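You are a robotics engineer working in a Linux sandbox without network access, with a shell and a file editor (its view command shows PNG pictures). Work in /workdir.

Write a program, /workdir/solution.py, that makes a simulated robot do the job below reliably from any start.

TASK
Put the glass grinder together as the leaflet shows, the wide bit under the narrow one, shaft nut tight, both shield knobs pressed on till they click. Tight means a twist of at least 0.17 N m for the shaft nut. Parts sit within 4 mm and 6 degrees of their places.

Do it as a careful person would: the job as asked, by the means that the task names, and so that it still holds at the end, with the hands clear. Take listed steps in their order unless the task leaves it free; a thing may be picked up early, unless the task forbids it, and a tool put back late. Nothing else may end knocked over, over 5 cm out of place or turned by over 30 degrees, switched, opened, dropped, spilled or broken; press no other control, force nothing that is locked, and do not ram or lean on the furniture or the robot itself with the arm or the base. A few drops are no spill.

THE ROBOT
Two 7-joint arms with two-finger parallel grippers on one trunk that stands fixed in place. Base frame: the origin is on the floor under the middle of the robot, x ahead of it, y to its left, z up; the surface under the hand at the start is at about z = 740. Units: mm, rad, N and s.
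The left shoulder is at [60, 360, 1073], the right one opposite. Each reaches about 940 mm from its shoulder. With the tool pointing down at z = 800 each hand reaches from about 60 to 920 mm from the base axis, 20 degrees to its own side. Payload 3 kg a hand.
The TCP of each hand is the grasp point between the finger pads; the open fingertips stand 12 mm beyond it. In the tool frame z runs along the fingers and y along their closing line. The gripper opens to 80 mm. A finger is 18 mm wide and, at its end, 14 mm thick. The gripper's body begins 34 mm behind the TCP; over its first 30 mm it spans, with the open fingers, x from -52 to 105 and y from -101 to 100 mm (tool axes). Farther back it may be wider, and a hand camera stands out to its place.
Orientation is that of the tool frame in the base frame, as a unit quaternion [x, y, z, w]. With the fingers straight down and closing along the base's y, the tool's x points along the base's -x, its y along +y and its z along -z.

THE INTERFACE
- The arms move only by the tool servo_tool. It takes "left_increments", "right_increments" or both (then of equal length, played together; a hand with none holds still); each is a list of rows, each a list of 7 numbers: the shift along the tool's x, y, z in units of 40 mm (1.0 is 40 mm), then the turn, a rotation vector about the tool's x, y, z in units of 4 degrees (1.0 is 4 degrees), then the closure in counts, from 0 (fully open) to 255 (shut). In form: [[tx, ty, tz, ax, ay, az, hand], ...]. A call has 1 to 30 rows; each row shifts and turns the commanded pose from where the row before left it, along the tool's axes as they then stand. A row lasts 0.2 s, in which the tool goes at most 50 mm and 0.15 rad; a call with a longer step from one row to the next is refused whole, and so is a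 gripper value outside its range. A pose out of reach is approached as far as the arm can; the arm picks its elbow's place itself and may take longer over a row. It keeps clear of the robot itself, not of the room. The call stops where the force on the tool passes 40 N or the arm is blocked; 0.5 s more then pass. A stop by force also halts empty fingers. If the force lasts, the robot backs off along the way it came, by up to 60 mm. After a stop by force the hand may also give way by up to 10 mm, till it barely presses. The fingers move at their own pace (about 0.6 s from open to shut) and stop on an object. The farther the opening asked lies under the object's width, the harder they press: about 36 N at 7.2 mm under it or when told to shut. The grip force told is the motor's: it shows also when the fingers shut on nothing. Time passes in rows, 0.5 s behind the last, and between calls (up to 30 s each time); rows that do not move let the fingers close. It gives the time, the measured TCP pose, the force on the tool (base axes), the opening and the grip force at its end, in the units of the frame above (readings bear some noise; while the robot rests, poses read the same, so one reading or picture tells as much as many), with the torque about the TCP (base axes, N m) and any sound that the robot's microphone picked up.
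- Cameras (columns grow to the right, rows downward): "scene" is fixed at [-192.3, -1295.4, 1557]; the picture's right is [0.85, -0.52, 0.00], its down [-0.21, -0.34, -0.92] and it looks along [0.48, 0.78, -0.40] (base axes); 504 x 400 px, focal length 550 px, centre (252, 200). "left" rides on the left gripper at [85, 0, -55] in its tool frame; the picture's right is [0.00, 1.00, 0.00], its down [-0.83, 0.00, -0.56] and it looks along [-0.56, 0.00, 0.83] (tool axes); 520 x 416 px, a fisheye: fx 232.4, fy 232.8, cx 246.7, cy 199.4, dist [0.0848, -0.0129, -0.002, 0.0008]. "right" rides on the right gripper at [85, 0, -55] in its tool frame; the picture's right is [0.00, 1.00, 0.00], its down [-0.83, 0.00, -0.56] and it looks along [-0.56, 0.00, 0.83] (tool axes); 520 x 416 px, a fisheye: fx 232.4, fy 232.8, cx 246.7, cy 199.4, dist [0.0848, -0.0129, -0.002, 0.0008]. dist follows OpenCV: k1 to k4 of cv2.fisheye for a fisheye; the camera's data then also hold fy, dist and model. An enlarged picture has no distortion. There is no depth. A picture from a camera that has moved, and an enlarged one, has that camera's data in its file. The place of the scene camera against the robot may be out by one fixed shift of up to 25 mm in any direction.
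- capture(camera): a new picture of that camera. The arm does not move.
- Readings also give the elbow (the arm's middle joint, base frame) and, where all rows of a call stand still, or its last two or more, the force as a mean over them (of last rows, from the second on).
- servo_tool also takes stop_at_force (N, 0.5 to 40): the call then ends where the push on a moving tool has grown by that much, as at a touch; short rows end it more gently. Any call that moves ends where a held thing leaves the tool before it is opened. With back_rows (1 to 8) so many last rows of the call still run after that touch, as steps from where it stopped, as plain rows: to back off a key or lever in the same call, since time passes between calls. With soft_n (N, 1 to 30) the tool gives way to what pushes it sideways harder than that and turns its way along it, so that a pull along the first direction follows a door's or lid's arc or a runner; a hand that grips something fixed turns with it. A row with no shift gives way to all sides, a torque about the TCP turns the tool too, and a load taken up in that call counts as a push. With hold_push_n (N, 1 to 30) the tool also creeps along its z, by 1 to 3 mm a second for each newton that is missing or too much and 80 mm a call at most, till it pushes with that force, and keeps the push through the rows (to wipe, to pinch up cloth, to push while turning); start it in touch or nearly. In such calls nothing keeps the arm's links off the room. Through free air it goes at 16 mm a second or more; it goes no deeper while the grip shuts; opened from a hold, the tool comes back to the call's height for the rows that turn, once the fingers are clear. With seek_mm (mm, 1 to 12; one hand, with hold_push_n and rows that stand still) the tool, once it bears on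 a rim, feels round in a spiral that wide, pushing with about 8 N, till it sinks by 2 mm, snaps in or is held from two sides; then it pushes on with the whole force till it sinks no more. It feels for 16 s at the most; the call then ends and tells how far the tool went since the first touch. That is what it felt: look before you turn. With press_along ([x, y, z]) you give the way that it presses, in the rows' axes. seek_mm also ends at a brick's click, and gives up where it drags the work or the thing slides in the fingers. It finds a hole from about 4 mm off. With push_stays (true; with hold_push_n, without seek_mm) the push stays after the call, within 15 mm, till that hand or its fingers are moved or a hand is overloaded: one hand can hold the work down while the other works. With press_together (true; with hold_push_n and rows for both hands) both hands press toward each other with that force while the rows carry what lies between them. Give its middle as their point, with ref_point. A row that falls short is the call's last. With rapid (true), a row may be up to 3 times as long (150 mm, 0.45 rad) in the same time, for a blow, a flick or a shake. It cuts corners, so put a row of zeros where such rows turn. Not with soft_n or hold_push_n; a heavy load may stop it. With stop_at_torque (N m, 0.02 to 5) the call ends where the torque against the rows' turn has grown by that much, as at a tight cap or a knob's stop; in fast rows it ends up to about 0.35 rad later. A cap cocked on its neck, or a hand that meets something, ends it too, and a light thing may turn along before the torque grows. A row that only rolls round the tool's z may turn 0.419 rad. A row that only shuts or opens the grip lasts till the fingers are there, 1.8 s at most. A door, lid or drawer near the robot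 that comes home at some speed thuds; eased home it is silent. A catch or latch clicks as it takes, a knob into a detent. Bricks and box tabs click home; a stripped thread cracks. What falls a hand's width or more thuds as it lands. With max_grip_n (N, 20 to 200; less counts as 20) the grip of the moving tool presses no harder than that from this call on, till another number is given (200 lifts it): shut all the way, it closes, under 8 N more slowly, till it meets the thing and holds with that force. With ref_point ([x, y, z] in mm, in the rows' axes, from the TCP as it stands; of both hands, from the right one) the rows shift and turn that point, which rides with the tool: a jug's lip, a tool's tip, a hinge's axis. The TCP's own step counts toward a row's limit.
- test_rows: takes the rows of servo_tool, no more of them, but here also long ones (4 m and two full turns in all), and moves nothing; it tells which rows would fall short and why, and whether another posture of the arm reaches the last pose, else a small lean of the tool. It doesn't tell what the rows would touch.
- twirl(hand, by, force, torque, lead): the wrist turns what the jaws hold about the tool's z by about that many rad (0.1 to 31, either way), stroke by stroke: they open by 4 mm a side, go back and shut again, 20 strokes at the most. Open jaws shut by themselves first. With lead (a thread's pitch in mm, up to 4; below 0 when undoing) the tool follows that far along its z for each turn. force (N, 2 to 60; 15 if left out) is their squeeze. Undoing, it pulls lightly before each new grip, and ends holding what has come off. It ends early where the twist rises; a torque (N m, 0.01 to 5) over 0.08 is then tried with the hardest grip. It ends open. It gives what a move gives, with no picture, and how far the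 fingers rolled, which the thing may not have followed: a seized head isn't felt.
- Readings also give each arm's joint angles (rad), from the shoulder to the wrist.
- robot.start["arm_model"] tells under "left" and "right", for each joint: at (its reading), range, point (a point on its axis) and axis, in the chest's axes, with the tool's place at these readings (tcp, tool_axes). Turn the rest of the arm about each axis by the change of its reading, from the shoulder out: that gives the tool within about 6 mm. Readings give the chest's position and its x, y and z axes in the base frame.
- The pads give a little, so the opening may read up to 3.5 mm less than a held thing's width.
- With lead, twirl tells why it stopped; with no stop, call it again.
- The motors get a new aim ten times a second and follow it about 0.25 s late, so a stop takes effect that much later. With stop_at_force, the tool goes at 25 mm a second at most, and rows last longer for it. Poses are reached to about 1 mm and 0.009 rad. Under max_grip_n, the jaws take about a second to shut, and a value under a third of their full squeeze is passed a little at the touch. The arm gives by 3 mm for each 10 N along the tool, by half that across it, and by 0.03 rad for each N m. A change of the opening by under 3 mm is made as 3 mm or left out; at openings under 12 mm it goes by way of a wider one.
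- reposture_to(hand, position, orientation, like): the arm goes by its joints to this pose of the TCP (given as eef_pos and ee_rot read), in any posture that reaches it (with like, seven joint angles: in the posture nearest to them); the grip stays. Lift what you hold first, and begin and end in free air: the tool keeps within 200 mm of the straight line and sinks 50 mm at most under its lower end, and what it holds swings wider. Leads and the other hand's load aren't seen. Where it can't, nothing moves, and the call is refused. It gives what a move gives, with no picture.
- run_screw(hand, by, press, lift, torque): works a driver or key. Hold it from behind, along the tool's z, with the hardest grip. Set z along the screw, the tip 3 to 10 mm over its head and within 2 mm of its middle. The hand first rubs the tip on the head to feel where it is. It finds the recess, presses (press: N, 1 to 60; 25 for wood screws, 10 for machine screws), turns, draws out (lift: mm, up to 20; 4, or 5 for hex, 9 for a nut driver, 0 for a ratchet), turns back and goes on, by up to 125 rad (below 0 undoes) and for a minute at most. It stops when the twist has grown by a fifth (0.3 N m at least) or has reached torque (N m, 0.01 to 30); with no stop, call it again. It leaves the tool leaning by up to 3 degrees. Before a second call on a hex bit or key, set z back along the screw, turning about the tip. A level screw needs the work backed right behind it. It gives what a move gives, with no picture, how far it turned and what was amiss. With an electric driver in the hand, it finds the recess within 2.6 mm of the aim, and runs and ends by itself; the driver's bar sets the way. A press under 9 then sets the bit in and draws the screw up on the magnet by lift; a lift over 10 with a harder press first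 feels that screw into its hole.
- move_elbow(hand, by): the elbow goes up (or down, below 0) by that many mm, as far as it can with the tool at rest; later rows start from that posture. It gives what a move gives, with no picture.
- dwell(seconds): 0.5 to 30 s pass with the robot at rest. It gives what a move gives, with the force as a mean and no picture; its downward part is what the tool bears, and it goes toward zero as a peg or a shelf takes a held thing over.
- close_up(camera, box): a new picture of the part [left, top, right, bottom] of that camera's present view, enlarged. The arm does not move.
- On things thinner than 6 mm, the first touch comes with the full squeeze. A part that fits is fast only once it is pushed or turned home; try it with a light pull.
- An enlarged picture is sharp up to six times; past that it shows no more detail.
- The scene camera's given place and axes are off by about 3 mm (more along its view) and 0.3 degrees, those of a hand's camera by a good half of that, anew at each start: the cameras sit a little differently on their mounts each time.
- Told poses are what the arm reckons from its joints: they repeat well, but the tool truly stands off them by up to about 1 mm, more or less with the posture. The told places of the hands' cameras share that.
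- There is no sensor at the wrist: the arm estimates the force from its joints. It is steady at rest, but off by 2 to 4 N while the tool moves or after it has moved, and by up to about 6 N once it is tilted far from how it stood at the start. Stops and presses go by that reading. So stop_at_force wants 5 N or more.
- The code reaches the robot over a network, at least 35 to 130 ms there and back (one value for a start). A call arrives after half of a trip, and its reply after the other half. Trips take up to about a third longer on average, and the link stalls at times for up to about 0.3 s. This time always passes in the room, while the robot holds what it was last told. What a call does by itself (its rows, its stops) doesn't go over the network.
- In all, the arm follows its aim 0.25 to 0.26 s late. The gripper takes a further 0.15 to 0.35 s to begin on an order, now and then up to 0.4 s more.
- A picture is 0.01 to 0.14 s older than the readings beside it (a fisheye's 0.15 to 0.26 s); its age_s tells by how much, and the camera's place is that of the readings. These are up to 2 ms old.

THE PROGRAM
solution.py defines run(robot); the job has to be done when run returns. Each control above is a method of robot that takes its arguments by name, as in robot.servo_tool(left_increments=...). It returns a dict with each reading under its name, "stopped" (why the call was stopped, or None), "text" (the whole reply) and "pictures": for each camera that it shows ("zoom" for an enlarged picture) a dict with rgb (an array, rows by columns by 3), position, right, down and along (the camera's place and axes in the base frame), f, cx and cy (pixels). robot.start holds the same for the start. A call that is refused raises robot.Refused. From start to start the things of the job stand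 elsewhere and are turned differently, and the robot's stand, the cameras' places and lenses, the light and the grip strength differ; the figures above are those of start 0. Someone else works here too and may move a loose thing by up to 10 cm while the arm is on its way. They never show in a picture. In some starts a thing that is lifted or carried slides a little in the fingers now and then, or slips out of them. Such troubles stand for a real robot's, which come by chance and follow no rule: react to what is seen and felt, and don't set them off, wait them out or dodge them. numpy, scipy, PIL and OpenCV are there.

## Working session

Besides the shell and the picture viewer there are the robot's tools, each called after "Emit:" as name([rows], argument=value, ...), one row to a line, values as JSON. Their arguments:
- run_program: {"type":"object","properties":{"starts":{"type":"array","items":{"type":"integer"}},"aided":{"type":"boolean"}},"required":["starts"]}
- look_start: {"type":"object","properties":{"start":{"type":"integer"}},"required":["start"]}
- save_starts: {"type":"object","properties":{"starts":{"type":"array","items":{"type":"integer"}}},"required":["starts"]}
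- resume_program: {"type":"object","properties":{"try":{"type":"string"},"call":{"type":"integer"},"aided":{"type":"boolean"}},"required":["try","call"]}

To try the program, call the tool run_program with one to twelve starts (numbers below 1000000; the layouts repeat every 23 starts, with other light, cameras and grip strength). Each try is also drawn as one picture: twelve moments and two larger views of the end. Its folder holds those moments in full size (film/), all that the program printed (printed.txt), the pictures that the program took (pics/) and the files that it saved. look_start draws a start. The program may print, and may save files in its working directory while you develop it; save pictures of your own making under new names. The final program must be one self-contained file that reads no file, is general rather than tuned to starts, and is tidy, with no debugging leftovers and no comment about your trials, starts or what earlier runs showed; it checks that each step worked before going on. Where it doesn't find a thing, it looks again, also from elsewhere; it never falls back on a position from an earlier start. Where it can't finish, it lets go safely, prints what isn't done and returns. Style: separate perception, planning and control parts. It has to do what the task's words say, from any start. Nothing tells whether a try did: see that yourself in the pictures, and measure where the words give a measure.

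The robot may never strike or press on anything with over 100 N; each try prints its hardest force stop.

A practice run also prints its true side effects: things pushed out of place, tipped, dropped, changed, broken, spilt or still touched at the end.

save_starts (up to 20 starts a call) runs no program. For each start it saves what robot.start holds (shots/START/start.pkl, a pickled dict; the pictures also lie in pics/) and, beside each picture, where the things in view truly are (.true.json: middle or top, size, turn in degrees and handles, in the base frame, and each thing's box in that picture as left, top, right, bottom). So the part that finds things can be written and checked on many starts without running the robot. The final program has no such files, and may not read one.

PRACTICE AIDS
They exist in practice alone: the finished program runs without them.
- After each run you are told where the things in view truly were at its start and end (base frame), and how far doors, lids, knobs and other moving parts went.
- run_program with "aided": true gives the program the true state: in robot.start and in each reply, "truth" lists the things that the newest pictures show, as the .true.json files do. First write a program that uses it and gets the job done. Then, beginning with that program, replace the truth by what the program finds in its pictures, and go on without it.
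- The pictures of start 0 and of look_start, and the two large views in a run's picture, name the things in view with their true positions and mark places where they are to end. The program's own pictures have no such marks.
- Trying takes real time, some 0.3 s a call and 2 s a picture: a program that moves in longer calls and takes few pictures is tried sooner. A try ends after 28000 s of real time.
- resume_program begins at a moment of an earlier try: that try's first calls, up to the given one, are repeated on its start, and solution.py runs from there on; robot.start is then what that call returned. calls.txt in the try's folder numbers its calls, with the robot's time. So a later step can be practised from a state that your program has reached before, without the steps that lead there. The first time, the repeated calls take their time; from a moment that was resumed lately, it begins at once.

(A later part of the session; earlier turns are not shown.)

```bash
cd /workdir; cat src/control.py; cat dev/log.py dev/e5.py dev/mk.sh
```

```text
from plan import *

# ======================================================================
# CONTROL: one arm
# ======================================================================

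WIDEST = 80.1
MOST_ROWS = 30
SQUASH = 8.0


class Mishap(Exception):
    """Something did not go as planned; the step is to be tried anew."""


class Link:
    """The robot's interface, its newest readings, and how many clicks it has heard."""

    def __init__(self, robot):
        self.robot, self.readings = robot, dict(robot.start)
        self.is_settled, self.clicks = True, 0

    def call(self, name, **arguments):
        try:
            reply = getattr(self.robot, name)(**arguments)
        except self.robot.Refused as refusal:
            raise Mishap(f"{name} was refused: {refusal}")
        self.readings.update(reply)
        self.is_settled = name in ("dwell", "close_up")
        self.clicks += bool(re.search("heard:.*(click|snap)", reply["text"]))
        return reply

    def settle(self):
        if not self.is_settled:
            self.call("dwell", seconds=0.5)


def eased(start, leg):
    """The same way from a start pose, begun and ended gently."""
    poses, rows = [start, *leg], np.arange(len(leg) + 2)
    speeds = np.minimum(np.minimum(rows + 1, len(rows) - rows), 3)
    marks = np.cumsum(speeds) / speeds.sum() * len(leg) - 1e-9
    return [between(poses[int(mark)], poses[int(mark) + 1], mark % 1) for mark in marks]


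class Arm:
    """An arm with its hand and its camera.

    load is the thing it holds, hold that thing's pose in the tool's frame; on_loss is told when the load is gone.
    """

    def __init__(self, link, name, side, on_loss):
        self.link, self.name, self.side, self.on_loss = link, name, side, on_loss
        self.kinematics = Kinematics(link.readings, name)
        self.camera = Camera(link.readings["pictures"][name])
        self.closure = 0.0
        self.load = self.hold = self.grasp = None

    def reading(self, name):
        return np.array(self.link.readings[f"{self.name}_{name}"], float)

    @property
    def pose(self):
        return frame(Rotation.from_quat(self.reading("ee_rot")).as_matrix(), self.reading("eef_pos"))

    @property
    def joints(self):
        return self.reading("joint angles")

    @property
    def opening(self):
        return float(self.reading("grip_width"))

    def bearing(self, pose):
        """The hand's pose that gives its load a pose."""
        return pose @ inverse(self.hold)

    def act(self, name, **arguments):
        reply = self.link.call(name, **arguments)
        if self.load:
            self.load.pose = self.pose @ self.hold
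            if "left the tool" in str(reply["stopped"]):
                self.link.settle()
                self.check_grip()
                raise Mishap(f"the {self.load.kind.name} has slipped")
        return reply

    def servo(self, poses, **options):
        """One row to each pose."""
        rows, last = [], self.pose
        for pose in poses:
            step, last = inverse(last) @ pose, pose
            rows.append([*map(float, step[:3, 3] / 40), *map(float, np.degrees(rotvec(step[:3, :3])) / 4), self.closure])
        return self.act("servo_tool", **{f"{self.name}_increments": rows}, **options)

    def reposture(self, pose, joints):
        """Goes by the joints to a pose, in a posture like the given one."""
        self.act("reposture_to", hand=self.name, position=pose[:3, 3].tolist(), like=joints.tolist(),
                 orientation=Rotation.from_matrix(pose[:3, :3]).as_quat().tolist())

    def unwind(self):
        """Brings an elbow that has strayed back over the shoulder; the hand stays where it is."""
        (upright,), (spare,) = self.kinematics.solve([self.pose])
        strayed, pose = self.joints, self.pose
        count = math.floor(abs(strayed[2]) / 0.3) if spare > 0.1 and abs(upright[6] - strayed[6]) < 1.9 else 0
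        for joints in np.linspace(strayed, upright, count + 1)[1:]:
            with contextlib.suppress(Mishap):
                self.reposture(pose, joints)

    def swing(self, postures):
        """Goes through some postures."""
        for joints in postures:
            self.reposture(self.kinematics.forward(joints[None])[0][0], joints)

    def follow(self, legs):
        """Goes along legs of poses through free air."""
        calls, last = [[]], self.pose
        for leg in legs:
            if not leg or len(leg) == 1 and max(gap(last, leg[0])) < 0.05:
                continue
            for part in np.array_split(leg, math.ceil(len(leg) / (MOST_ROWS - 2))):
                poses, last = eased(last, part), part[-1]
                calls += [[]] if len(calls[-1]) + len(poses) > MOST_ROWS else []
                calls[-1] += poses
        for poses in filter(None, calls):
            stopped = self.servo(poses)["stopped"]
            if not stopped and 6 < gap(self.pose, poses[-1])[0] < 30:
                stopped = self.servo(straight(self.pose, poses[-1], 10.0))["stopped"]
            distance, angle = gap(self.pose, poses[-1])
            if stopped or distance > 12 or angle > 5:
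                raise Mishap(f"the {self.name} arm did not get through: {stopped or 'out of reach'}")

    def slide(self, target, step=20.0):
        self.follow([straight(self.pose, target, step)])

    def aim(self, target):
        """Goes to a pose close by, and works off what the joints' friction leaves."""
        self.slide(target, 8.0)
        for _ in range(3):
            self.link.settle()
            distance, angle = gap(self.pose, target)
            if distance < 0.45 and angle < 0.35:
                break
            self.servo([between(self.pose, target, 0.6)])

    def feel(self, target, force, step):
        """Goes straight to a target in rows of step mm unless something resists; tells whether it did."""
        poses = straight(self.pose, target, step, 2.0)
        for first in range(0, len(poses), MOST_ROWS):
            if self.servo(poses[first:first + MOST_ROWS], stop_at_force=force)["stopped"]:
                return True
        return False

    def press(self, force, poses, **options):
        """Pushes straight down with a force while it goes through some poses."""
        self.servo(poses, hold_push_n=force, press_along=(-self.pose[2, :3]).tolist(), **options)

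    def set_opening(self, opening):
        self.closure = float(np.clip(255 * (1 - opening / WIDEST), 0, 255))
        if self.servo([self.pose])["stopped"]:
            self.servo([self.pose])

    def grip(self, thing, grasp, hold):
        """Shuts the fingers on a thing, which then has the given pose in the tool's frame."""
        self.set_opening(max(grasp.width - thing.kind.squeeze, 0))
        self.load, self.grasp, self.hold, thing.pose = thing, grasp, hold, self.pose @ hold
        self.check_grip(SQUASH if thing.kind.is_soft else SQUASH / 2)

    def check_grip(self, squash=SQUASH):
        """Makes sure by feel that the load is in the fingers; a slack grip on a soft one is tightened first."""
        thing = self.load
        if thing.kind.is_soft and self.reading("finger_force") < 1.0 and self.opening > self.grasp.width - SQUASH + 3.5:
            self.set_opening(self.opening - 3.2)
        if self.reading("finger_force") < 1.0 or not -squash < self.opening - self.grasp.width < 2.0 or self.opening < 0.4:
            self.release()
            self.on_loss(thing)
            raise Mishap(f"the {thing.kind.name} is not in the fingers")

    def release(self):
        self.load = None
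        self.set_opening(self.grasp.opening)

    def picture(self, box):
        self.link.settle()
        picture = self.link.call("close_up", camera=self.name, box=box)["pictures"]["zoom"]
        return View(picture, self.reading("eef_pos"), self.opening, self.camera)

    def calibrate(self):
        """Finds the camera's true place on the tool from pictures of the pads."""
        shifts = []
        for opening in (70, 50, 30):
            self.set_opening(opening)
            shifts.append(camera_shift(self.views(carry(self.pose, pads_shapes(opening)[0].corners))[0]))
        self.camera.mount = moved(self.camera.mount, np.median(shifts, axis=0))
        self.set_opening(60)

    def views(self, points):
        """Enlarged pictures that show some points."""
        self.link.settle()
        return [self.picture(box) for box in self.camera.boxes(self.pose, points)]
import pickle,time,traceback,sys
np.set_printoptions(precision=2,suppress=True,linewidth=200)
TK={'grinder housing':HOUSING,'shaft seal':SEAL,'wide grinding bit':WIDE_BIT,'narrow grinding bit':NARROW_BIT,'wick sponge':SPONGE,'filler block':FILLER,'straight fence':FENCE,'wide splash guard':WIDE_GUARD,'narrow splash guard':NARROW_GUARD,'work grid':GRID,'eye shield':SHIELD,'water tray':TRAY,'shield post':POST}
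DEV={'n':0,'calls':0,'t0':time.time(),'log':open('log.txt','w'),'truth':[],'clock':0,'w':None}
class DevCap(BaseException): pass
def log(*a):
    print('[%d c%d t%.0f]'%(DEV['n'],DEV['calls'],DEV['clock']),*a,file=DEV['log']);DEV['log'].flush()
def truth_err(kind,pose):
    c=carry(pose,kind.shape.centre)
    ts=[t for t in DEV['truth'] if TK.get(t['name']) is kind]
    if not ts: return ''
    t=min(ts,key=lambda t:length(c-t['centre']))
    return 'err %s tr(yaw %s tilt %s)'%((c-t['centre']).round(1),t.get('yaw'),t.get('tilt'))
def desc(kind,pose):
    return '%s %s yaw %.1f tilt %.1f %s'%(kind.name,carry(pose,kind.shape.centre).round(1),heading(pose[:3,0]),angle_between(pose[:3,2],Z),truth_err(kind,pose))
_call=Link.call
def call(self,name,**k):
    DEV['calls']+=1
    if time.time()-DEV['t0']>DEV.get('cap',5000) or DEV.get('mish',0)>DEV.get('most',16): raise DevCap('dev cap')
    r=_call(self,name,**k)
    DEV['clock']=self.readings.get('clock',0)
    if r.get('truth') and name=='close_up': DEV['truth']=r['truth'] if isinstance(r['truth'],list) else r['truth']['things']
    if name not in ('close_up','dwell') and (name!='reposture_to' or r.get('stopped')):
        opts={a:b for a,b in k.items() if 'increments' not in a}
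        h=k.get('hand') or ('left' if 'left_increments' in k else 'right')
        extra=[l for l in r['text'].split('\n') if not l.startswith(('left_','right_','chest','clock','left joints','right joints','stops so far'))]
        if set(opts)-{'stop_at_force'} or r.get('stopped') or extra:
            log('  ',name,h,opts,self.readings[h+'_eef_pos'],'F',self.readings[h+'_ft_force'],'w',self.readings[h+'_grip_width'],self.readings[h+'_finger_force'],'|'.join(extra)[:420])
    return r
Link.call=call
_pic=Arm.picture
def picture(self,box):
    v=_pic(self,box);v.n=DEV['n']
    p=self.link.readings['pictures']['zoom']
    w=DEV['w']
    pickle.dump(dict(pic={k:(cv2.imencode('.png',x)[1] if k=='rgb' else x) for k,x in p.items()},pos=self.reading('eef_pos'),opening=self.opening,hand=self.name,mount=self.camera.mount,gain=self.camera.gain,truth=DEV['truth'],
        things=[(t.kind.name,t.pose) for t in w.scene.things],hold=[(a.name,a.load.kind.name,a.hold) for a in w.arms if a.load],call=DEV['calls']),open('v%03d.pkl'%DEV['n'],'wb'))
    DEV['n']+=1
    return v
Arm.picture=picture
def wrap(cls,name,after):
    f=getattr(cls,name) if not isinstance(cls,dict) else cls[name]
    def g(*a,**k):
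        t=time.process_time();r=f(*a,**k);after(r,time.process_time()-t,*a);return r
    if isinstance(cls,dict): cls[name]=g
    else: setattr(cls,name,g)
_init=Scout.__init__
def init(self,robot):
    _init(self,robot);DEV['w']=self
    pickle.dump(dict({k:v for k,v in robot.start.items() if k!='pictures'},cams={h:{k:v for k,v in robot.start['pictures'][h].items() if k!='rgb'} for h in ('left','right')}),open('start.pkl','wb'))
Scout.__init__=init
def dump_scene(w,name):
    pickle.dump(dict(things=[(t.kind.name,t.pose) for t in w.scene.things],high=w.scene.high,mounts=[a.camera.mount for a in w.arms],gains=[a.camera.gain for a in w.arms]),open(name,'wb'))
wrap(Scout,'examine',lambda r,dt,*a:log('examine',desc(r[0].kind,r[0].pose),'score %.2f'%r[1],'%.1fs'%dt))
wrap(Scout,'find',lambda r,dt,s,k,*a:r or log('NOT FOUND',k.name))
import resource
wrap(Scout,'survey',lambda r,dt,w:(dump_scene(w,'scene.pkl'),log('survey done cpu %.0f real %.0f'%(dt,time.time()-DEV['t0']))))
wrap(Arm,'calibrate',lambda r,dt,a:log('calib',a.camera.mount[:3,3]-NOMINAL_MOUNT[:3,3]))
wrap(Scout,'measure_housing',lambda r,dt,w,m:log('housing',desc(HOUSING,m[0].pose)))
wrap(Scout,'measure_loads',lambda r,dt,w,m:[log('load',desc(t.kind,t.pose)) for t in m[1:]])

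def dump_state(w,name,**k):
    pickle.dump(dict(things=[(t.kind.name,t.pose) for t in w.scene.things],high=w.scene.high,mounts=[a.camera.mount for a in w.arms],
      readings={a:b for a,b in w.link.readings.items() if a not in ('pictures','truth')},loads=[(w.scene.things.index(a.load),a.hold) if a.load else None for a in w.arms],**k),open(name,'wb'))
def _fp(r,dt,arm,target,space):
    if r is None:
        n='nopath%d.pkl'%DEV['calls'];dump_state(DEV['w'],n,arm=arm.name,target=target);log('NO PATH',n,arm.name,target[:3,3],'%.1fs'%dt)
    elif dt>3: log('slow path %.1f'%dt)
wrap(globals(),'find_path',_fp)
_mi=Mishap.__init__
def mi(self,*a): Exception.__init__(self,*a);log('MISHAP',*a)
Mishap.__init__=mi

def dump_job(w,name):
    dump_state(w,name,gains=[a.camera.gain for a in w.arms],closures=[a.closure for a in w.arms],secured=[w.steps.index(s) for s in w.secured],
       placed=[(w.steps.index(s),w.scene.things.index(t)) for s,t in w.placed.items()],calls=DEV['calls'],n=DEV['n'])
def resumed(robot,folder,name):
    d=pickle.load(open(folder+'/'+name,'rb'))
    st=pickle.load(open(folder+'/start.pkl','rb'));st.update(d['readings'])
    st.update({k:v for k,v in robot.start.items() if k!='pictures'})
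    class R:
        start=st
        def __getattr__(s,n): return getattr(robot,n)
    st['pictures']={h:dict(p,rgb=np.zeros((416,520,3))) for h,p in st['cams'].items()}
    w=Job(R());KN={k.name:k for k in globals().values() if isinstance(k,Kind)}
    for k,T in d['things']: w.scene.add(KN[k],frame(Rotation.from_matrix(T[:3,:3]).as_matrix(),T[:3,3]))
    w.secured={w.steps[s] for s in d.get('secured',[s for s,t in d['placed']])}
    w.scene.high=d['high'];stand_walls(w.scene)
    for t in w.scene.of_kind(LEAFLET): w.scene.fixtures.append(leaflet_stand(t))
    for a,m,g,c in zip(w.arms,d['mounts'],d['gains'],d['closures']): a.camera.mount,a.camera.gain,a.closure=m,g,c
    for s,t in d['placed']: w.placed[w.steps[s]]=w.scene.things[t]
    for s,t in w.placed.items():
        if 'secured' not in d: t.pose=w.housing.pose@s.seat
    for a,l in zip(w.arms,d['loads']):
        if l:
            a.load,a.hold=w.scene.things[l[0]],l[1];a.grasp=Grasp(a.load.kind,inverse(a.hold),min(a.load.kind.pinches,key=lambda p:abs(p.width-a.opening-1)))
    DEV['calls']=d['calls'];DEV['n']=d['n'];w.at=name[5:7]
    return w
def rel(w,pose):
    T=inverse(w.housing.pose)@pose
    return 'inH %s'%(T[:3,3].round(1),)
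def tl(tool): 
    l,y=lean_and_yaw(tool);return '%s yaw %.0f lean %.0f'%(tool[:3,3].round(),y,np.degrees(length(l)))
def before(cls,name,fn):
    f=getattr(cls,name)
    def g(*a,**k): fn(*a);return f(*a,**k)
    setattr(cls,name,g)
def _do(w,step):
    if w.is_done(step): return
    n='state%02d_%d.pkl'%(w.steps.index(step),DEV['calls']);dump_job(w,n);log('=====',step.name,n,'cpu %.0f real %.0f'%(time.process_time(),time.time()-DEV['t0']))
before(Job,'do',_do)
before(Job,'clear_the_way',lambda w:(dump_job(w,'stateCC_%d.pkl'%DEV['calls']),log('===== clear')))
wrap(globals(),'plan_room',lambda r,dt,arms,th,*a:log('room for',th.kind.name,r and (r[0][0].kind.name,r[1],[t.kind.name for t in r[2]]),'%.1fs'%dt))
wrap(globals(),'plan_route',lambda r,dt,arms,th,*a:(r is None or sys._getframe(3).f_code.co_name!='first_stranded') and log('route',th.kind.name,th.centre.round(),r and ('%.1f'%r.cost,r.pick.arm.name,tl(r.pick.tool),'rest '+tl(r.rest.tool) if r.rest else 'handover' if r.take else 'drag '+tl(r.drag.tool) if r.drag else 'direct '+tl(r.place.tool)),'%.1fs'%dt))
wrap(globals(),'plan_regrip',lambda r,dt,*a:log('regrip',r and (r.arm.name,tl(r.tool)),'%.1fs'%dt))
wrap(globals(),'find_seated',lambda r,dt,step,seat,views,*a:log('   SEATED',np.round(DEV['w'].offset(step,r[0]),1),'s %.2f'%r[1],true_offset(DEV['w'],step),[v.n for v in views]))
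def true_offset(w,step):
    hs=[t for t in DEV['truth'] if t['name']=='grinder housing'];ts=[t for t in DEV['truth'] if TK.get(t['name']) is step.kind]
    if not hs or not ts: return ''
    H=flat_pose(*hs[0]['centre'],heading(w.housing.pose[:3,0]))@shift(*-HOUSING.shape.centre);c=carry(H@step.seat,step.kind.shape.centre)
    t=min(ts,key=lambda t:length(c-t['centre']));return 'TRUE off %s tilt %s'%((t['centre']-c).round(),t['tilt'])
def dv(a,b,c): return (deviation(a,b,c)*[1,1,1,57.3,57.3,57.3]).round(1)
wrap(globals(),'refit',lambda r,dt,k,p,views,*a:log('   refit',desc(k,r[0]),'d',dv(r[0],p,k.shape.centre),'s %.2f'%r[1],[v.n for v in views]) if sys._getframe(2).f_code.co_name not in ('find_held','find_seated','measure_loads','find_near') else None)
wrap(globals(),'find_held',lambda r,dt,k,hold,tool,sq,views,*a:log('   held',k.name,'d(tool)',dv(inverse(tool)@r,hold,k.shape.centre),truth_err(k,r),[v.n for v in views],'%.1fs'%dt))
wrap(globals(),'refit_group',lambda r,dt,sc,m,views,start,*a:log('   group',m[0].kind.name,'d',dv(m[0].pose,start,m[0].kind.shape.centre),truth_err(m[0].kind,m[0].pose),'s %.2f'%r,[v.n for v in views],'%.1fs'%dt))
before(Job,'recover',lambda w:(DEV.update(mish=DEV.get('mish',0)+1),isinstance(sys.exc_info()[1],Mishap) or log('BUG',traceback.format_exc()[-1500:])))
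wrap(globals(),'find_swing',lambda r,dt,arm,sp:log('SWING',arm.name,arm.joints,len(r),'%.1fs'%dt))
wrap(Handler,'lower',lambda r,dt,*a:log('   lowered, left %.1f'%r))
before(Arm,'check_grip',lambda a,*b:log('   grip',a.opening,a.reading('finger_force')))
wrap(globals(),'find_near',lambda r,dt,k,p,views,*a:log('   near',desc(k,r[0]),'d',dv(r[0],p,k.shape.centre),'s %.2f'%r[1],[v.n for v in views]))
wrap(globals(),'find_level',lambda r,dt,k,g,*a:k is RACK and log('   RACK stays %.2f d %.1f'%(r[1],gap(r[0],g)[0])))
RESUME=None
def run(robot):
    try:
        w=resumed(robot,*RESUME) if RESUME else Job(robot)
        if not RESUME: w.persist('survey',w.survey)
        if not RESUME or w.at=='CC': w.persist('clear',w.clear_the_way)
        for step in w.steps:
            if not w.do(step) and step not in w.placed:
                log('FAILED',step.name);dump_job(w,'failed%02d_%d.pkl'%(w.steps.index(step),DEV['calls']));break
        w.persist('leave',w.leave)
        log('not done:',[s.name for s in w.steps if not w.is_done(s)]);dump_job(w,'end.pkl')
    except BaseException: log(traceback.format_exc());print('EXC',traceback.format_exc()[-300:])
    log('END cpu %.0f real %.0f mem %d'%(time.process_time(),time.time()-DEV['t0'],resource.getrusage(0).ru_maxrss/1000))
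#!/bin/sh
# usage: mk.sh extra dev files
cd /workdir/dev
M=""
for m in geom parts vision survey kin space plan control scout handle job; do [ -f ../src/$m.py ] && M="$M ../src/$m.py"; done
python3 build.py $M "$@" && python3 -c "import ast;ast.parse(open('/workdir/solution.py').read())" && wc -l /workdir/solution.py
```

```bash
cd /workdir; cat src/plan.py
```

```text
from space import *

# ======================================================================
# PLANNING: grasps, and routes from where a part lies to its seat
# ======================================================================

PAD = np.array([(x, 0, z) for x in np.arange(-8.5, 9) for z in np.arange(-5.5, 12)])
PAD_WEIGHTS = np.clip((9 - np.maximum(abs(PAD[:, 0]), abs(PAD[:, 2] - 3))) / 2.5, 0, 1)
LEAST_ROOM = 1.2
HOVER = 4.0


@dataclass(eq=False)
class Grasp:
    """A pose of the hand in a part's frame."""
    kind: Kind
    pose: np.ndarray
    pinch: Pinch
    cost: float = 0.0
    is_by_tips: bool = False

    @property
    def width(self):
        return self.pinch.width

    @property
    def opening(self):
        return min(max(round(self.width + self.pinch.bulge) + 9, 13), 80)

    def fits(self):
        """Does the hand, shut and open, touch the part with its pads alone?"""
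        return all(clearance(hand_shape(opening), self.pose, self.kind.shape, SAME, 2.0) >= LEAST_ROOM
                   for opening in (round(self.width) + 4, self.opening))


@dataclass
class Stance:
    """An arm that holds a part somewhere, and how wide its fingers part there."""
    arm: object
    grasp: Grasp
    tool: np.ndarray
    cost: float
    opening: int

    @property
    def part(self):
        return self.tool @ inverse(self.grasp.pose)


@dataclass
class Route:
    """A pick, and what follows it: the part is placed, set down to rest, given to the other hand or dragged."""
    cost: float
    pick: Stance
    place: Stance = None
    rest: Stance = None
    give: Stance = None
    take: Stance = None
    drag: Stance = None


def way_out(tool):
    """The way along which open fingers come to a standing part and leave it: as steep as their pads allow."""
    closing = tool[:3, 1]
    return unit(Z - closing * closing[2]) if abs(closing[2]) < 0.7 else -tool[:3, 2]


def leant_outward(guard, rack, lean):
    """The pose of a guard that is swung in its slot till it leans away from the rack's middle by so many degrees."""
    up, (along, across, _) = way_out(guard.pose), rack.pose[:3, :3].T
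    pivot = guard.centre + up * (TABLE + 20 - guard.centre[2])
    swing = math.degrees(up @ across) - math.copysign(lean, (pivot - rack.centre) @ across)
    return shift(*pivot) @ turn(along, swing) @ shift(*-pivot) @ guard.pose


def pinch_grasps(kind, pinch):
    """The grasps on one pair of faces, priced by how much of the pads bears and how far off centre."""
    half, is_round = np.maximum(pinch.half, 0.5), pinch.half[0] == 0
    reaches, most_ticks = half + (5.5 if is_round else 4, 6), 6 if kind.can_be_set_down else 8
    ticks = [np.linspace(-reach, reach, 2 * min(math.ceil(reach / 1.5), most_ticks) + 1) for reach in reaches]
    places = np.array([(u, 0, v) for u, v in itertools.product(*ticks)])
    centre = carry(inverse(pinch.pose), kind.shape.centre)
    rows = []
    for angle in range(0, 360, 15):
        tool = turn(Y, angle) @ shift(0, 0, -3)
        touch = (places[:, None] + carry(tool, PAD))[..., ::2]
        weights = np.clip(half + 0.5 - abs(touch), 0, 1).prod(2) * PAD_WEIGHTS
        bearing = weights.sum(1)
        middles = (touch * weights[..., None]).sum(1) / (bearing[:, None] + 1e-9)
        rows += [(moved(tool, place), *row) for place, *row in zip(places, bearing, middles - centre[::2])]
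    most = max(bearing for _, bearing, _ in rows)
    for tool, bearing, lever in rows:
        if bearing > 0.3 * most:
            aside = abs(tool[0, 3] + 3 * tool[0, 2]) / 8 if is_round else 0
            cost = pinch.cost + 3 * (1 - bearing / most) ** 2 + (lever[0] / 55) ** 2 + abs(lever[1]) / 150 + aside
            yield Grasp(kind, pinch.pose @ tool, pinch, cost)
            yield Grasp(kind, pinch.pose @ tool @ ROUND_ABOUT, pinch, cost)


def tip_grasps(kind, pinch):
    """The grasps on a flat plate's edges: the fingertips are level with its top, and feel their way on from there."""
    for along, lean in itertools.product(np.linspace(-0.8, 0.8, 7) * pinch.half[1], range(-45, 46, 15)):
        tool = turn(Y, 90 + lean)
        tip = max(carry(tool, [(9 * side, 0, 12) for side in SIDES]), key=lambda corner: corner[0])
        tool = pinch.pose @ moved(tool, (-pinch.half[0], 0, along) - tip * (1, 1, lean != 0))
        for roll in (SAME, ROUND_ABOUT):
            yield Grasp(kind, tool @ roll, pinch, 2.5 + abs(lean) / 30 + (along / 55) ** 2, True)


@functools.lru_cache(None)
def grasps_of(kind, lies_flat=False):
    """All grasps of a part that differ by more than its symmetries, the cheapest first."""
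    found = {}
    for pinch in kind.pinches:
        for grasp in itertools.chain(pinch_grasps(kind, pinch), tip_grasps(kind, pinch) if lies_flat and pinch.is_thin else ()):
            twins = np.round((kind.symmetries @ grasp.pose)[:, :3].reshape(-1, 12) * 10 + 0.013).astype(int)
            found.setdefault(tuple(twins[np.lexsort(twins.T)[0]]), grasp)
    return sorted(found.values(), key=lambda grasp: grasp.cost)


class Station:
    """The ways in which an arm can hold a part that stands in one of some poses, worked out as needed.

    poses_for(pinch) gives those poses, and by how many degrees each is askew to how the part truly lies.
    """

    def __init__(self, arm, space, poses_for, grasps, among=True, least=LEAST_ROOM, shunned=(), part=None):
        self.arm, self.space, self.grasps, self.least, self.part = arm, space, grasps, least, part
        self.poses_for, self.costs, self.known = functools.lru_cache(None)(poses_for), {}, {}
        self.bounds, among = np.full(len(grasps), np.inf), np.broadcast_to(among, len(grasps))
        for pinch in {grasp.pinch for grasp in grasps}:
            numbers = np.flatnonzero(among & [grasp.pinch is pinch for grasp in grasps])
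            poses, skews = self.poses_for(pinch)
            for batch in np.array_split(numbers, len(numbers) * len(poses) // 30000 + 1) if len(numbers) * len(poses) else ():
                tools = poses[None] @ np.array([grasps[k].pose for k in batch])[:, None]
                costs = self._price(tools, hand_shape(grasps[batch[0]].opening), shunned) + (skews / 14) ** 2
                self.bounds[batch] = costs.min(1)
                self.costs.update((k, row.astype(np.float32)) for k, row in zip(batch, costs) if row.min() < np.inf)

    def _price(self, tools, hand, shunned):
        lowest = (tools[..., 2, :3] @ hand.corners.T).min(-1) + tools[..., 2, 3]
        costs = np.where(lowest > TABLE + self.least, reach_cost(self.arm, tools), np.inf)
        near = np.isfinite(costs)
        if near.sum() > 200:
            costs[near] += np.where(self.space.is_under(hand, tools[near]), 0, np.inf)
        for tool in shunned:
            alike = (tools[..., :3, :3] * tool[:3, :3]).sum((2, 3)) > 2.85
            costs += 2.0 * (alike & (np.linalg.norm(tools[..., :3, 3] - tool[:3, 3], axis=2) < 15))
        return costs

    def best(self, k):
        """The cheapest stance for the k-th grasp, or None."""
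        if k not in self.known:
            self.known[k] = self._work_out(k) if self.grasps[k].fits else None
        return self.known[k]

    def _work_out(self, k):
        grasp, (poses, skews), best = self.grasps[k], self.poses_for(self.grasps[k].pinch), None
        near = np.argsort(self.costs[k])[:min(16, np.isfinite(self.costs[k]).sum())]
        openings = np.minimum(grasp.opening + np.round(0.45 * skews).astype(int), 80)
        stances = [Stance(self.arm, grasp, poses[s] @ grasp.pose, self.costs[k][s], openings[s]) for s in near]
        if len(stances) < 5:
            stances = [each for each in stances if self.space.room(hand_shape(each.opening), each.tool, 2.0) >= self.least]
        if not stances:
            return None
        postures, spare = self.arm.kinematics.solve([stance.tool for stance in stances])
        costs = [stance.cost for stance in stances] + joint_cost(spare) + 0.1 * abs(postures[:, 6] - self.arm.joints[6])
        for s in np.argsort(costs):
            if costs[s] < (best.cost - 0.1 if best else np.inf) and self.space.link_room(self.arm, postures[s]) > 5:
                stances[s].cost = float(costs[s] + self._squeeze(stances[s]))
                best = stances[s] if stances[s].cost < (best.cost if best else np.inf) else best
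        return best

    def _squeeze(self, stance):
        """A price for how narrowly the hand gets to a stance and shuts there; infinite if it does not."""
        grasp, tool, hand, least = stance.grasp, stance.tool, hand_shape(stance.opening), self.least
        room = self.space.room(hand, tool, 7.0, least)
        if room < least or self.part and clearance(hand, tool, *self.part, 3.0) < 2.0:
            return np.inf
        above = 14.0
        for rise in (50, 30, 12):
            above = above if above < least else self.space.room(hand, withdrawn(self.arm, tool, way_out(tool) * rise), above, least)
        if above < least or self.space.room(hand_shape(round(grasp.width) - 3 * grasp.kind.is_soft), tool, 1.0) < least - 1.2:
            return np.inf
        return (1 - room / 7) ** 2 + 2 * (1 - above / 14) ** 2


def exactly(poses):
    """For a station: the same poses whatever the pinch, and none of them askew."""
    return lambda pinch: (poses, np.zeros(len(poses)))


def roughly(thing):
    """For a station: the poses into which the closing fingers can swing or tip a thing."""
    def poses_for(pinch):
        angles = (0, -8, 8, -16, 16, -26, 26)
        pairs = itertools.product(angles[:1] if pinch.is_thin else angles, angles)
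        pairs = [pair for pair in pairs if length(pair) < (28 if thing.kind.can_be_set_down else 17)]
        true = thing.pose @ thing.kind.symmetries
        poses = true[:, None] @ np.array([pinch.about(turn(X, a) @ turn(Z, b)) for a, b in pairs])
        tips = abs((poses - true[:, None])[..., 2, :3] @ pinch.pose[:3, 1])
        return poses[tips < 0.3], np.tile([length(pair) for pair in pairs], (len(true), 1))[tips < 0.3]
    return poses_for


def broadside(kind, pose, way, least):
    """For a station: the poses of a thing in which a pinch closes along a way, by at least some cosine."""
    def poses_for(pinch):
        poses = pose @ kind.symmetries
        return exactly(poses[abs((poses @ pinch.pose)[:, :3, 1] @ unit(way)) >= least])(pinch)
    return poses_for


def dropping(kind, lie, spot):
    """For a station: the poses at a spot out of which a thing, let go, settles between the fingers in a given way."""
    def poses_for(pinch):
        poses, skews = [], []
        for twin in kind.symmetries[::len(kind.symmetries) // len(kind.twins) // 2 if kind.is_round else 1]:
            level = carry(lie @ twin, kind.shape.corners) @ np.array([np.cross(Z, (lie @ twin @ pinch.pose)[:3, 1]), Z]).T
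            steady = math.degrees(math.atan2(*np.ptp(level, axis=0))) / 2
            for tilt, yaw in itertools.product((0, -steady / 2, steady / 2, -steady, steady), range(0, 360, 20)):
                poses.append(kind.resting(turn(Z, yaw) @ lie @ twin @ pinch.about(turn(Y, tilt)), *spot))
                skews.append(16 * abs(tilt) / (steady + 1e-9))
        return np.array(poses), np.array(skews)
    return poses_for


class Held:
    """Stands in for a station where the part is in a hand already."""

    def __init__(self, arm):
        self.arm, self.bounds = arm, np.zeros(1)
        self.grasps = [Grasp(arm.load.kind, inverse(arm.hold), arm.grasp.pinch)]
        self.grasps[0].fits = True

    def best(self, k):
        return Stance(self.arm, self.grasps[k], self.arm.pose, 0.0, self.grasps[k].opening)


def best_carry(start, end, limit=np.inf):
    """The cheapest grasp that serves at two stations: its cost and both stances, or None."""
    own = np.array([grasp.cost for grasp in start.grasps])
    bounds, best, found = own + start.bounds + end.bounds, None, 0
    for k in np.argsort(bounds):
        if bounds[k] >= limit or found == 25:
            break
        place = end.best(k)
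        pick = place and own[k] + place.cost + start.bounds[k] < limit and start.best(k)
        if pick:
            found += 1
            if own[k] + pick.cost + place.cost < limit:
                limit = own[k] + pick.cost + place.cost
                best = (limit, pick, place)
    return best


def best_pick(station, limit=np.inf):
    """The cheapest stance at a station, or None."""
    found = best_carry(station, station, 2 * limit)
    return found and found[1]


def spread_out(station):
    """A station's cheapest stances, one for each turn and neighbourhood of the grasp."""
    chosen, costs = {}, [grasp.cost for grasp in station.grasps] + station.bounds
    for k in np.argsort(costs)[:np.isfinite(costs).sum()]:
        pose = station.grasps[k].pose
        key = (*np.round(pose[:3, :3].ravel(), 2), *np.round((pose[:3, 3] + 3 * pose[:3, 2]) / 11))
        if len(chosen) < 250 and key not in chosen and station.best(k):
            chosen[key] = station.best(k)
    return list(chosen.values())


def find_meeting(giver, taker, giving, taking, space):
    """Where two hands can both hold a part, given their grasps: the cost and the part's pose, or None."""
    wrists = [carry(grasp.pose, (0, 0, -200)) for grasp in (giving, taking)]
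    middle = (giving.pose[:3, 3] + taking.pose[:3, 3]) / 2
    across = unit(wrists[0] - wrists[1]) * giver.side
    ahead = unit(np.cross(across, np.cross(middle - sum(wrists) / 2, across)))
    own = inverse(frame(np.stack([np.cross(across, ahead), across, ahead], 1), middle))
    parts = np.array([shift(x, 0, z) @ turn(Z, yaw) @ turn(Y, 180 - pitch) @ own for (x, z), yaw, pitch
                      in itertools.product(((500, 980), (600, 1060)), (0, -25, 25), (-15, 10, 35, 60))])
    costs, postures = np.zeros(len(parts)), []
    for arm, grasp in ((giver, giving), (taker, taking)):
        joints, spare = arm.kinematics.solve(parts @ grasp.pose)
        costs += joint_cost(spare - 0.1) + 0.2 * reach_cost(arm, parts @ grasp.pose)
        postures.append(joints)
    for k in np.argsort(costs)[:np.isfinite(costs).sum()]:
        hands = [(hand_shape(grasp.opening), parts[k] @ grasp.pose) for grasp in (giving, taking)]
        other = Space(arm_bodies(giver, hands[0][1], postures[0][k], giving.opening))
        if (all(space.room(*body, 30) >= 30 for body in (*hands, (giving.kind.shape, parts[k])))
                and other.link_room(taker, postures[1][k]) > 25):
            return costs[k], parts[k]
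    return None


def hands_are_apart(giving, taking):
    """Can one hand come to a part, and the other leave it, along their fingers?"""
    return all(clearance(hand_shape(giving.opening), giving.pose @ shift(0, 0, -a),
                         hand_shape(taking.opening), taking.pose @ shift(0, 0, -b), 9.0) > 8.0
               for a, b in ((0, 0), (0, 25), (25, 0), (0, 60), (60, 0)))


def best_handover(start, end, space):
    """The cheapest route on which one hand picks a part and the other takes it from there, or None."""
    picks = spread_out(start)
    places = picks and spread_out(end)
    if not places:
        return None
    twins = start.grasps[0].kind.symmetries
    giving = np.array([stance.grasp.pose for stance in picks])[:, None, None]
    taking = (twins[None] @ np.array([stance.grasp.pose for stance in places])[:, None])[None]
    own = [np.array([stance.grasp.cost + stance.cost for stance in stances]) for stances in (picks, places)]
    apart = [np.linalg.norm((giving @ (0, 0, depth, 1) - taking @ (0, 0, depth, 1)), axis=-1) for depth in (3, -50, -200)]
    costs = own[0][:, None, None] + own[1][:, None] + 2 * np.maximum(0, 1 - apart[2] / 330)
    costs = np.where((apart[0] > 27) & (apart[1] > 75) & (apart[2] > 250), costs, np.inf)
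    for flat_index in np.argsort(costs, axis=None)[:min(6000, np.isfinite(costs).sum())]:
        i, j, s = np.unravel_index(flat_index, costs.shape)
        first, second = picks[i].grasp, replace(places[j].grasp, pose=taking[0, j, s])
        meeting = hands_are_apart(first, second) and find_meeting(start.arm, end.arm, first, second, space)
        if meeting:
            give, take = (Stance(arm, grasp, meeting[1] @ grasp.pose, 0.0, grasp.opening)
                          for arm, grasp in ((start.arm, first), (end.arm, second)))
            return Route(costs[i, j, s] + meeting[0] + 2.0, picks[i], give=give, take=take)
    return None


def find_free_spot(arms, space):
    """A bare place on the table that both hands reach."""
    spots = np.array([(x, y, TABLE + 8) for x in range(380, 720, 15) for y in range(-220, 221, 15)], float)
    space = space.above_table()
    room = np.min([space.distance(spots + Z * rise, 160.0) - rise / 3 for rise in (0, 60, 120)], axis=0)
    far = np.max([np.linalg.norm(spots[:, :2] - arm.kinematics.shoulder[:2], axis=1) for arm in arms], axis=0)
    return spots[np.argmax(np.minimum(room, 110) - np.maximum(far - 700, 0) - far / 20)] - Z * 8


def seat_station(arm, space, step, seat, grasps, among=True, least=LEAST_ROOM):
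    if step.screwed:
        among = among & np.array([abs(grasp.pose[2, 2]) > 0.995 and length(grasp.pose[:2, 3]) < 2 for grasp in grasps])
    return Station(arm, space, exactly(seat @ step.kind.symmetries), grasps, among, least)


def plan_regrip(arms, step, seat, space):
    """The stance in which a hand can hold a part all the way down to its seat, or None."""
    for least, arm in itertools.product((LEAST_ROOM, 0.0), arms):
        stance = best_pick(seat_station(arm, space, step, seat, grasps_of(step.kind), least=least))
        if stance:
            return stance
    return None


def touches_of(thing):
    """Poses in which the parted fingertips hover over a flat thing, priced by how far off its middle."""
    lie = thing.kind.lie_of(thing.pose)
    low, high = np.sort(carry(lie, np.array(thing.kind.shape.boxes[0])), axis=0)
    pinch, touches = Pinch(SAME, 16, (0, 0)), []
    places = itertools.product(*np.linspace(low + 12, high - 12, 5).T[:2], [high[2] + HOVER])
    for place, yaw, lean in itertools.product(places, range(0, 360, 15), (0, -20, -35, -46)):
        tool = tool_pose(place, yaw, lean) @ shift(9, 0, -12)
        tips = carry(tool, [(-9, 24 * side, 12) for side in SIDES])[:, :2]
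        if (tips > low[:2]).all() and (tips < high[:2]).all():
            touches.append(Grasp(thing.kind, inverse(lie) @ tool, pinch, length((place - (low + high) / 2)[:2]) / 60))
    return touches


def best_drag(arms, thing, space, goal):
    """The cheapest route on which a hand's fingertips draw a flat thing toward a goal, or None."""
    home, shape, touches = unit((goal - thing.centre) * (1, 1, 0)), thing.kind.shape, touches_of(thing)
    space = space.above_table()
    least, ends = min(8.0, space.room(shape, thing.pose, 8.0) - 1), []
    for swing in range(-80, 81, 10):
        poses = (moved(thing.pose, carry(turn(Z, swing), home) * far) for far in range(10, 151, 10))
        ends += list(itertools.takewhile(lambda pose: space.room(shape, pose, 8.0) >= least, poses))[2:]
    starts = [Station(arm, space, exactly(thing.pose[None]), touches) for arm in arms]
    for end in sorted(ends, key=lambda pose: length(carry(pose, shape.centre) - goal))[:60:4]:
        found = [found for start in starts if (found := best_carry(
            start, Station(start.arm, space, exactly(end[None]), touches, start.bounds < np.inf)))]
        for cost, first, last in sorted(found, key=lambda found: found[0]):
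            if space.lets_pass(hand_shape(first.opening), straight(first.tool, last.tool, 15.0), LEAST_ROOM):
                return Route(cost + 20, first, drag=last)
    return None


def best_rest(start, thing, space, spot, limit):
    """The cheapest route that sets a thing down at a spot, more upright than it was or else nearer; or None."""
    kind, best = thing.kind, None
    tilt = min(angle_between((thing.pose @ twin)[:3, 2], Z) for twin in kind.twins)
    most = tilt - 20 if length((thing.centre - spot)[:2]) < 60 else tilt + 20 if kind.can_be_set_down else np.inf
    for lie in kind.lies if kind.can_be_set_down else kind.lies[1:2]:
        its_tilt = min(angle_between((lie @ twin)[:3, 2], Z) for twin in kind.twins)
        detour = 2.0 + its_tilt / 15
        if (its_tilt < most or start.arm.load) and detour + start.bounds.min() < limit:
            end = Station(start.arm, space, dropping(kind, lie, spot), start.grasps, start.bounds < np.inf)
            found = best_carry(start, end, limit - detour)
            if found:
                limit = found[0] + detour
                best = Route(limit, found[1], rest=found[2])
    return best


def best_route(arms, starts, thing, step, seat, space, spot):
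    """The cheapest route from some stations to a thing's seat or toward it, or None; without a step, to the spot."""
    kind, best = thing.kind, Route(np.inf, None)
    is_held = starts[0].arm.load is thing
    for start in starts if step else ():
        end = seat_station(start.arm, space, step, seat, start.grasps, start.bounds < np.inf, -0.5 if is_held else LEAST_ROOM)
        found = best_carry(start, end, best.cost)
        best = Route(found[0], found[1], place=found[2]) if found else best
    best.cost *= 1 + kind.is_soft
    for start in starts if best.cost >= (np.inf if is_held else 6.0) else ():
        if kind.can_be_set_down:
            best = best_rest(start, thing, space, spot, best.cost) or best
        elif step and (is_held or not kind.bears or thing.pose[2, 2] < 0):
            route = best_handover(start, seat_station(arms[start.arm is arms[0]], space, step, seat, grasps_of(kind)), space)
            best = route if route and route.cost < best.cost else best
    for start in starts if not best.pick and kind in (FENCE, POST, NARROW_GUARD) else ():
        best = best_rest(start, thing, space, spot, best.cost) or best
    return best if best.pick else None


def standing(arms, thing, space, shunned=()):
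    """Each arm's station for a thing just as it stands."""
    return [Station(arm, space, exactly(thing.pose @ thing.kind.symmetries), grasps_of(thing.kind, thing.is_flat_guard), shunned=shunned)
            for arm in arms]


def askew(arm, thing, space, among=True, shunned=()):
    """The station for a thing that the fingers may swing or tip a little as they shut."""
    return Station(arm, space, roughly(thing), grasps_of(thing.kind, thing.is_flat_guard), among, shunned=shunned, part=thing.body)


def plan_route(arms, thing, step, seat, space, spot, shunned):
    """How to bring a thing, held or not, to its seat or nearer to it; None if no hand can do that."""
    held = [Held(arm) for arm in arms if arm.load is thing]
    route = best_route(arms, held or standing(arms, thing, space, shunned), thing, step, seat, space, spot)
    if held or route and route.pick.cost < 4:
        return route
    if thing.kind.bears:
        shoulder = min((arm.kinematics.shoulder for arm in arms), key=lambda shoulder: length(shoulder - thing.centre))
        return route or best_drag(arms, thing, space, shoulder)
    starts = [askew(arm, thing, space, shunned=shunned) for arm in arms]
    route = best_route(arms, starts, thing, step, seat, space, spot) or route
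    if not route and thing.kind is NARROW_GUARD and thing.is_flat_guard:
        return best_drag(arms, thing, space, spot)
    return route


def displaced(things, way):
    return [(thing.kind.shape, moved(thing.pose, way)) for thing in things]


def plan_slide(arms, group, way, bodies, shunned=()):
    """By which of its things, and in what stance, a hand can take a group and slide it some way; or None."""
    for handle in (thing for thing in group if thing.kind in HANDLES[group[0].kind]):
        if handle.kind.wobble > 1 and abs(unit(way) @ handle.pose[:3, 1]) < 0.97:
            continue
        rest, least = [thing for thing in group if thing is not handle], 0.85 * (group[0].kind is HOUSING)
        stations = ([Station(arm, Space(bodies + displaced(rest, offset)), broadside(handle.kind, moved(handle.pose, offset), way, least),
                             grasps_of(handle.kind), shunned=shunned) for offset in (0 * way, way)] for arm in arms)
        found = [found for pair in stations if (found := best_carry(*pair))]
        for _, stance, _ in sorted(found, key=lambda found: found[0]):
            if Space(bodies).lets_pass(hand_shape(stance.opening), straight(stance.tool, moved(stance.tool, way), 15.0), 3.0):
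                return handle, stance
    return None


def free_slides(group, direction, small, firm, can_be_picked):
    """The ways in one direction by which a group can be slid, each with the small things that it would run into."""
    least, in_the_way = min(firm.room(*member.body, 6.0) for member in group) - 1, set()
    for far in range(15, 226, 15):
        there = Space(displaced(group, direction * far))
        in_the_way |= {other for other in small if other not in group and there.room(*other.body, 3.0) < 3}
        if min(firm.room(*body, 6.0) for body in there.bodies) < least or not all(map(can_be_picked, in_the_way)):
            break
        if far >= 30:
            yield direction * far, list(in_the_way)


def plan_room(arms, thing, groups, scene):
    """The least slide of a neighbouring group after which a hand can pick a thing, or None.

    It returns the group, the way, and the small things that have to be taken out of that way first.
    """
    small, options = [other for other in scene.things if other.kind.can_be_set_down and other is not thing], []
    unhindered = [askew(arm, thing, Space(scene.fixtures)) for arm in arms]
    likely = [station.bounds + [grasp.cost for grasp in station.grasps] < 6 for station in unhindered]

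    @functools.cache
    def can_be_picked(other):
        return any(best_pick(askew(arm, other, Space(scene.fixtures + scene.bodies(other)))) for arm in arms)

    def helps(group, way, in_the_way):
        space = Space(scene.fixtures + scene.bodies(thing, *group, *in_the_way) + displaced(group, way - 12 * unit(way)))
        return any(best_pick(askew(arm, thing, space, among), 7.5) for arm, among in zip(arms, likely))

    for group in groups:
        if clearance(*thing.body, *group[0].body, 150.0) < 150 and helps(group, -1000 * Z, small):
            firm = Space(scene.fixtures + scene.bodies(*small, *group)).above_table()
            for direction in carry(turn(Z, heading(group[0].pose[:3, 0]) - 9), ring(20)):
                slides = list(free_slides(group, direction, small, firm, can_be_picked))
                options += [(group, *slide) for slide in slides] if slides and helps(group, *slides[-1]) else []
    for group, way, in_the_way in sorted(options, key=lambda option: length(option[1]) + 80 * len(option[2])):
        if helps(group, way, in_the_way) and plan_slide(arms, group, way, scene.fixtures + scene.bodies(*group, *in_the_way)):
            return group, way, in_the_way
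    return None
```

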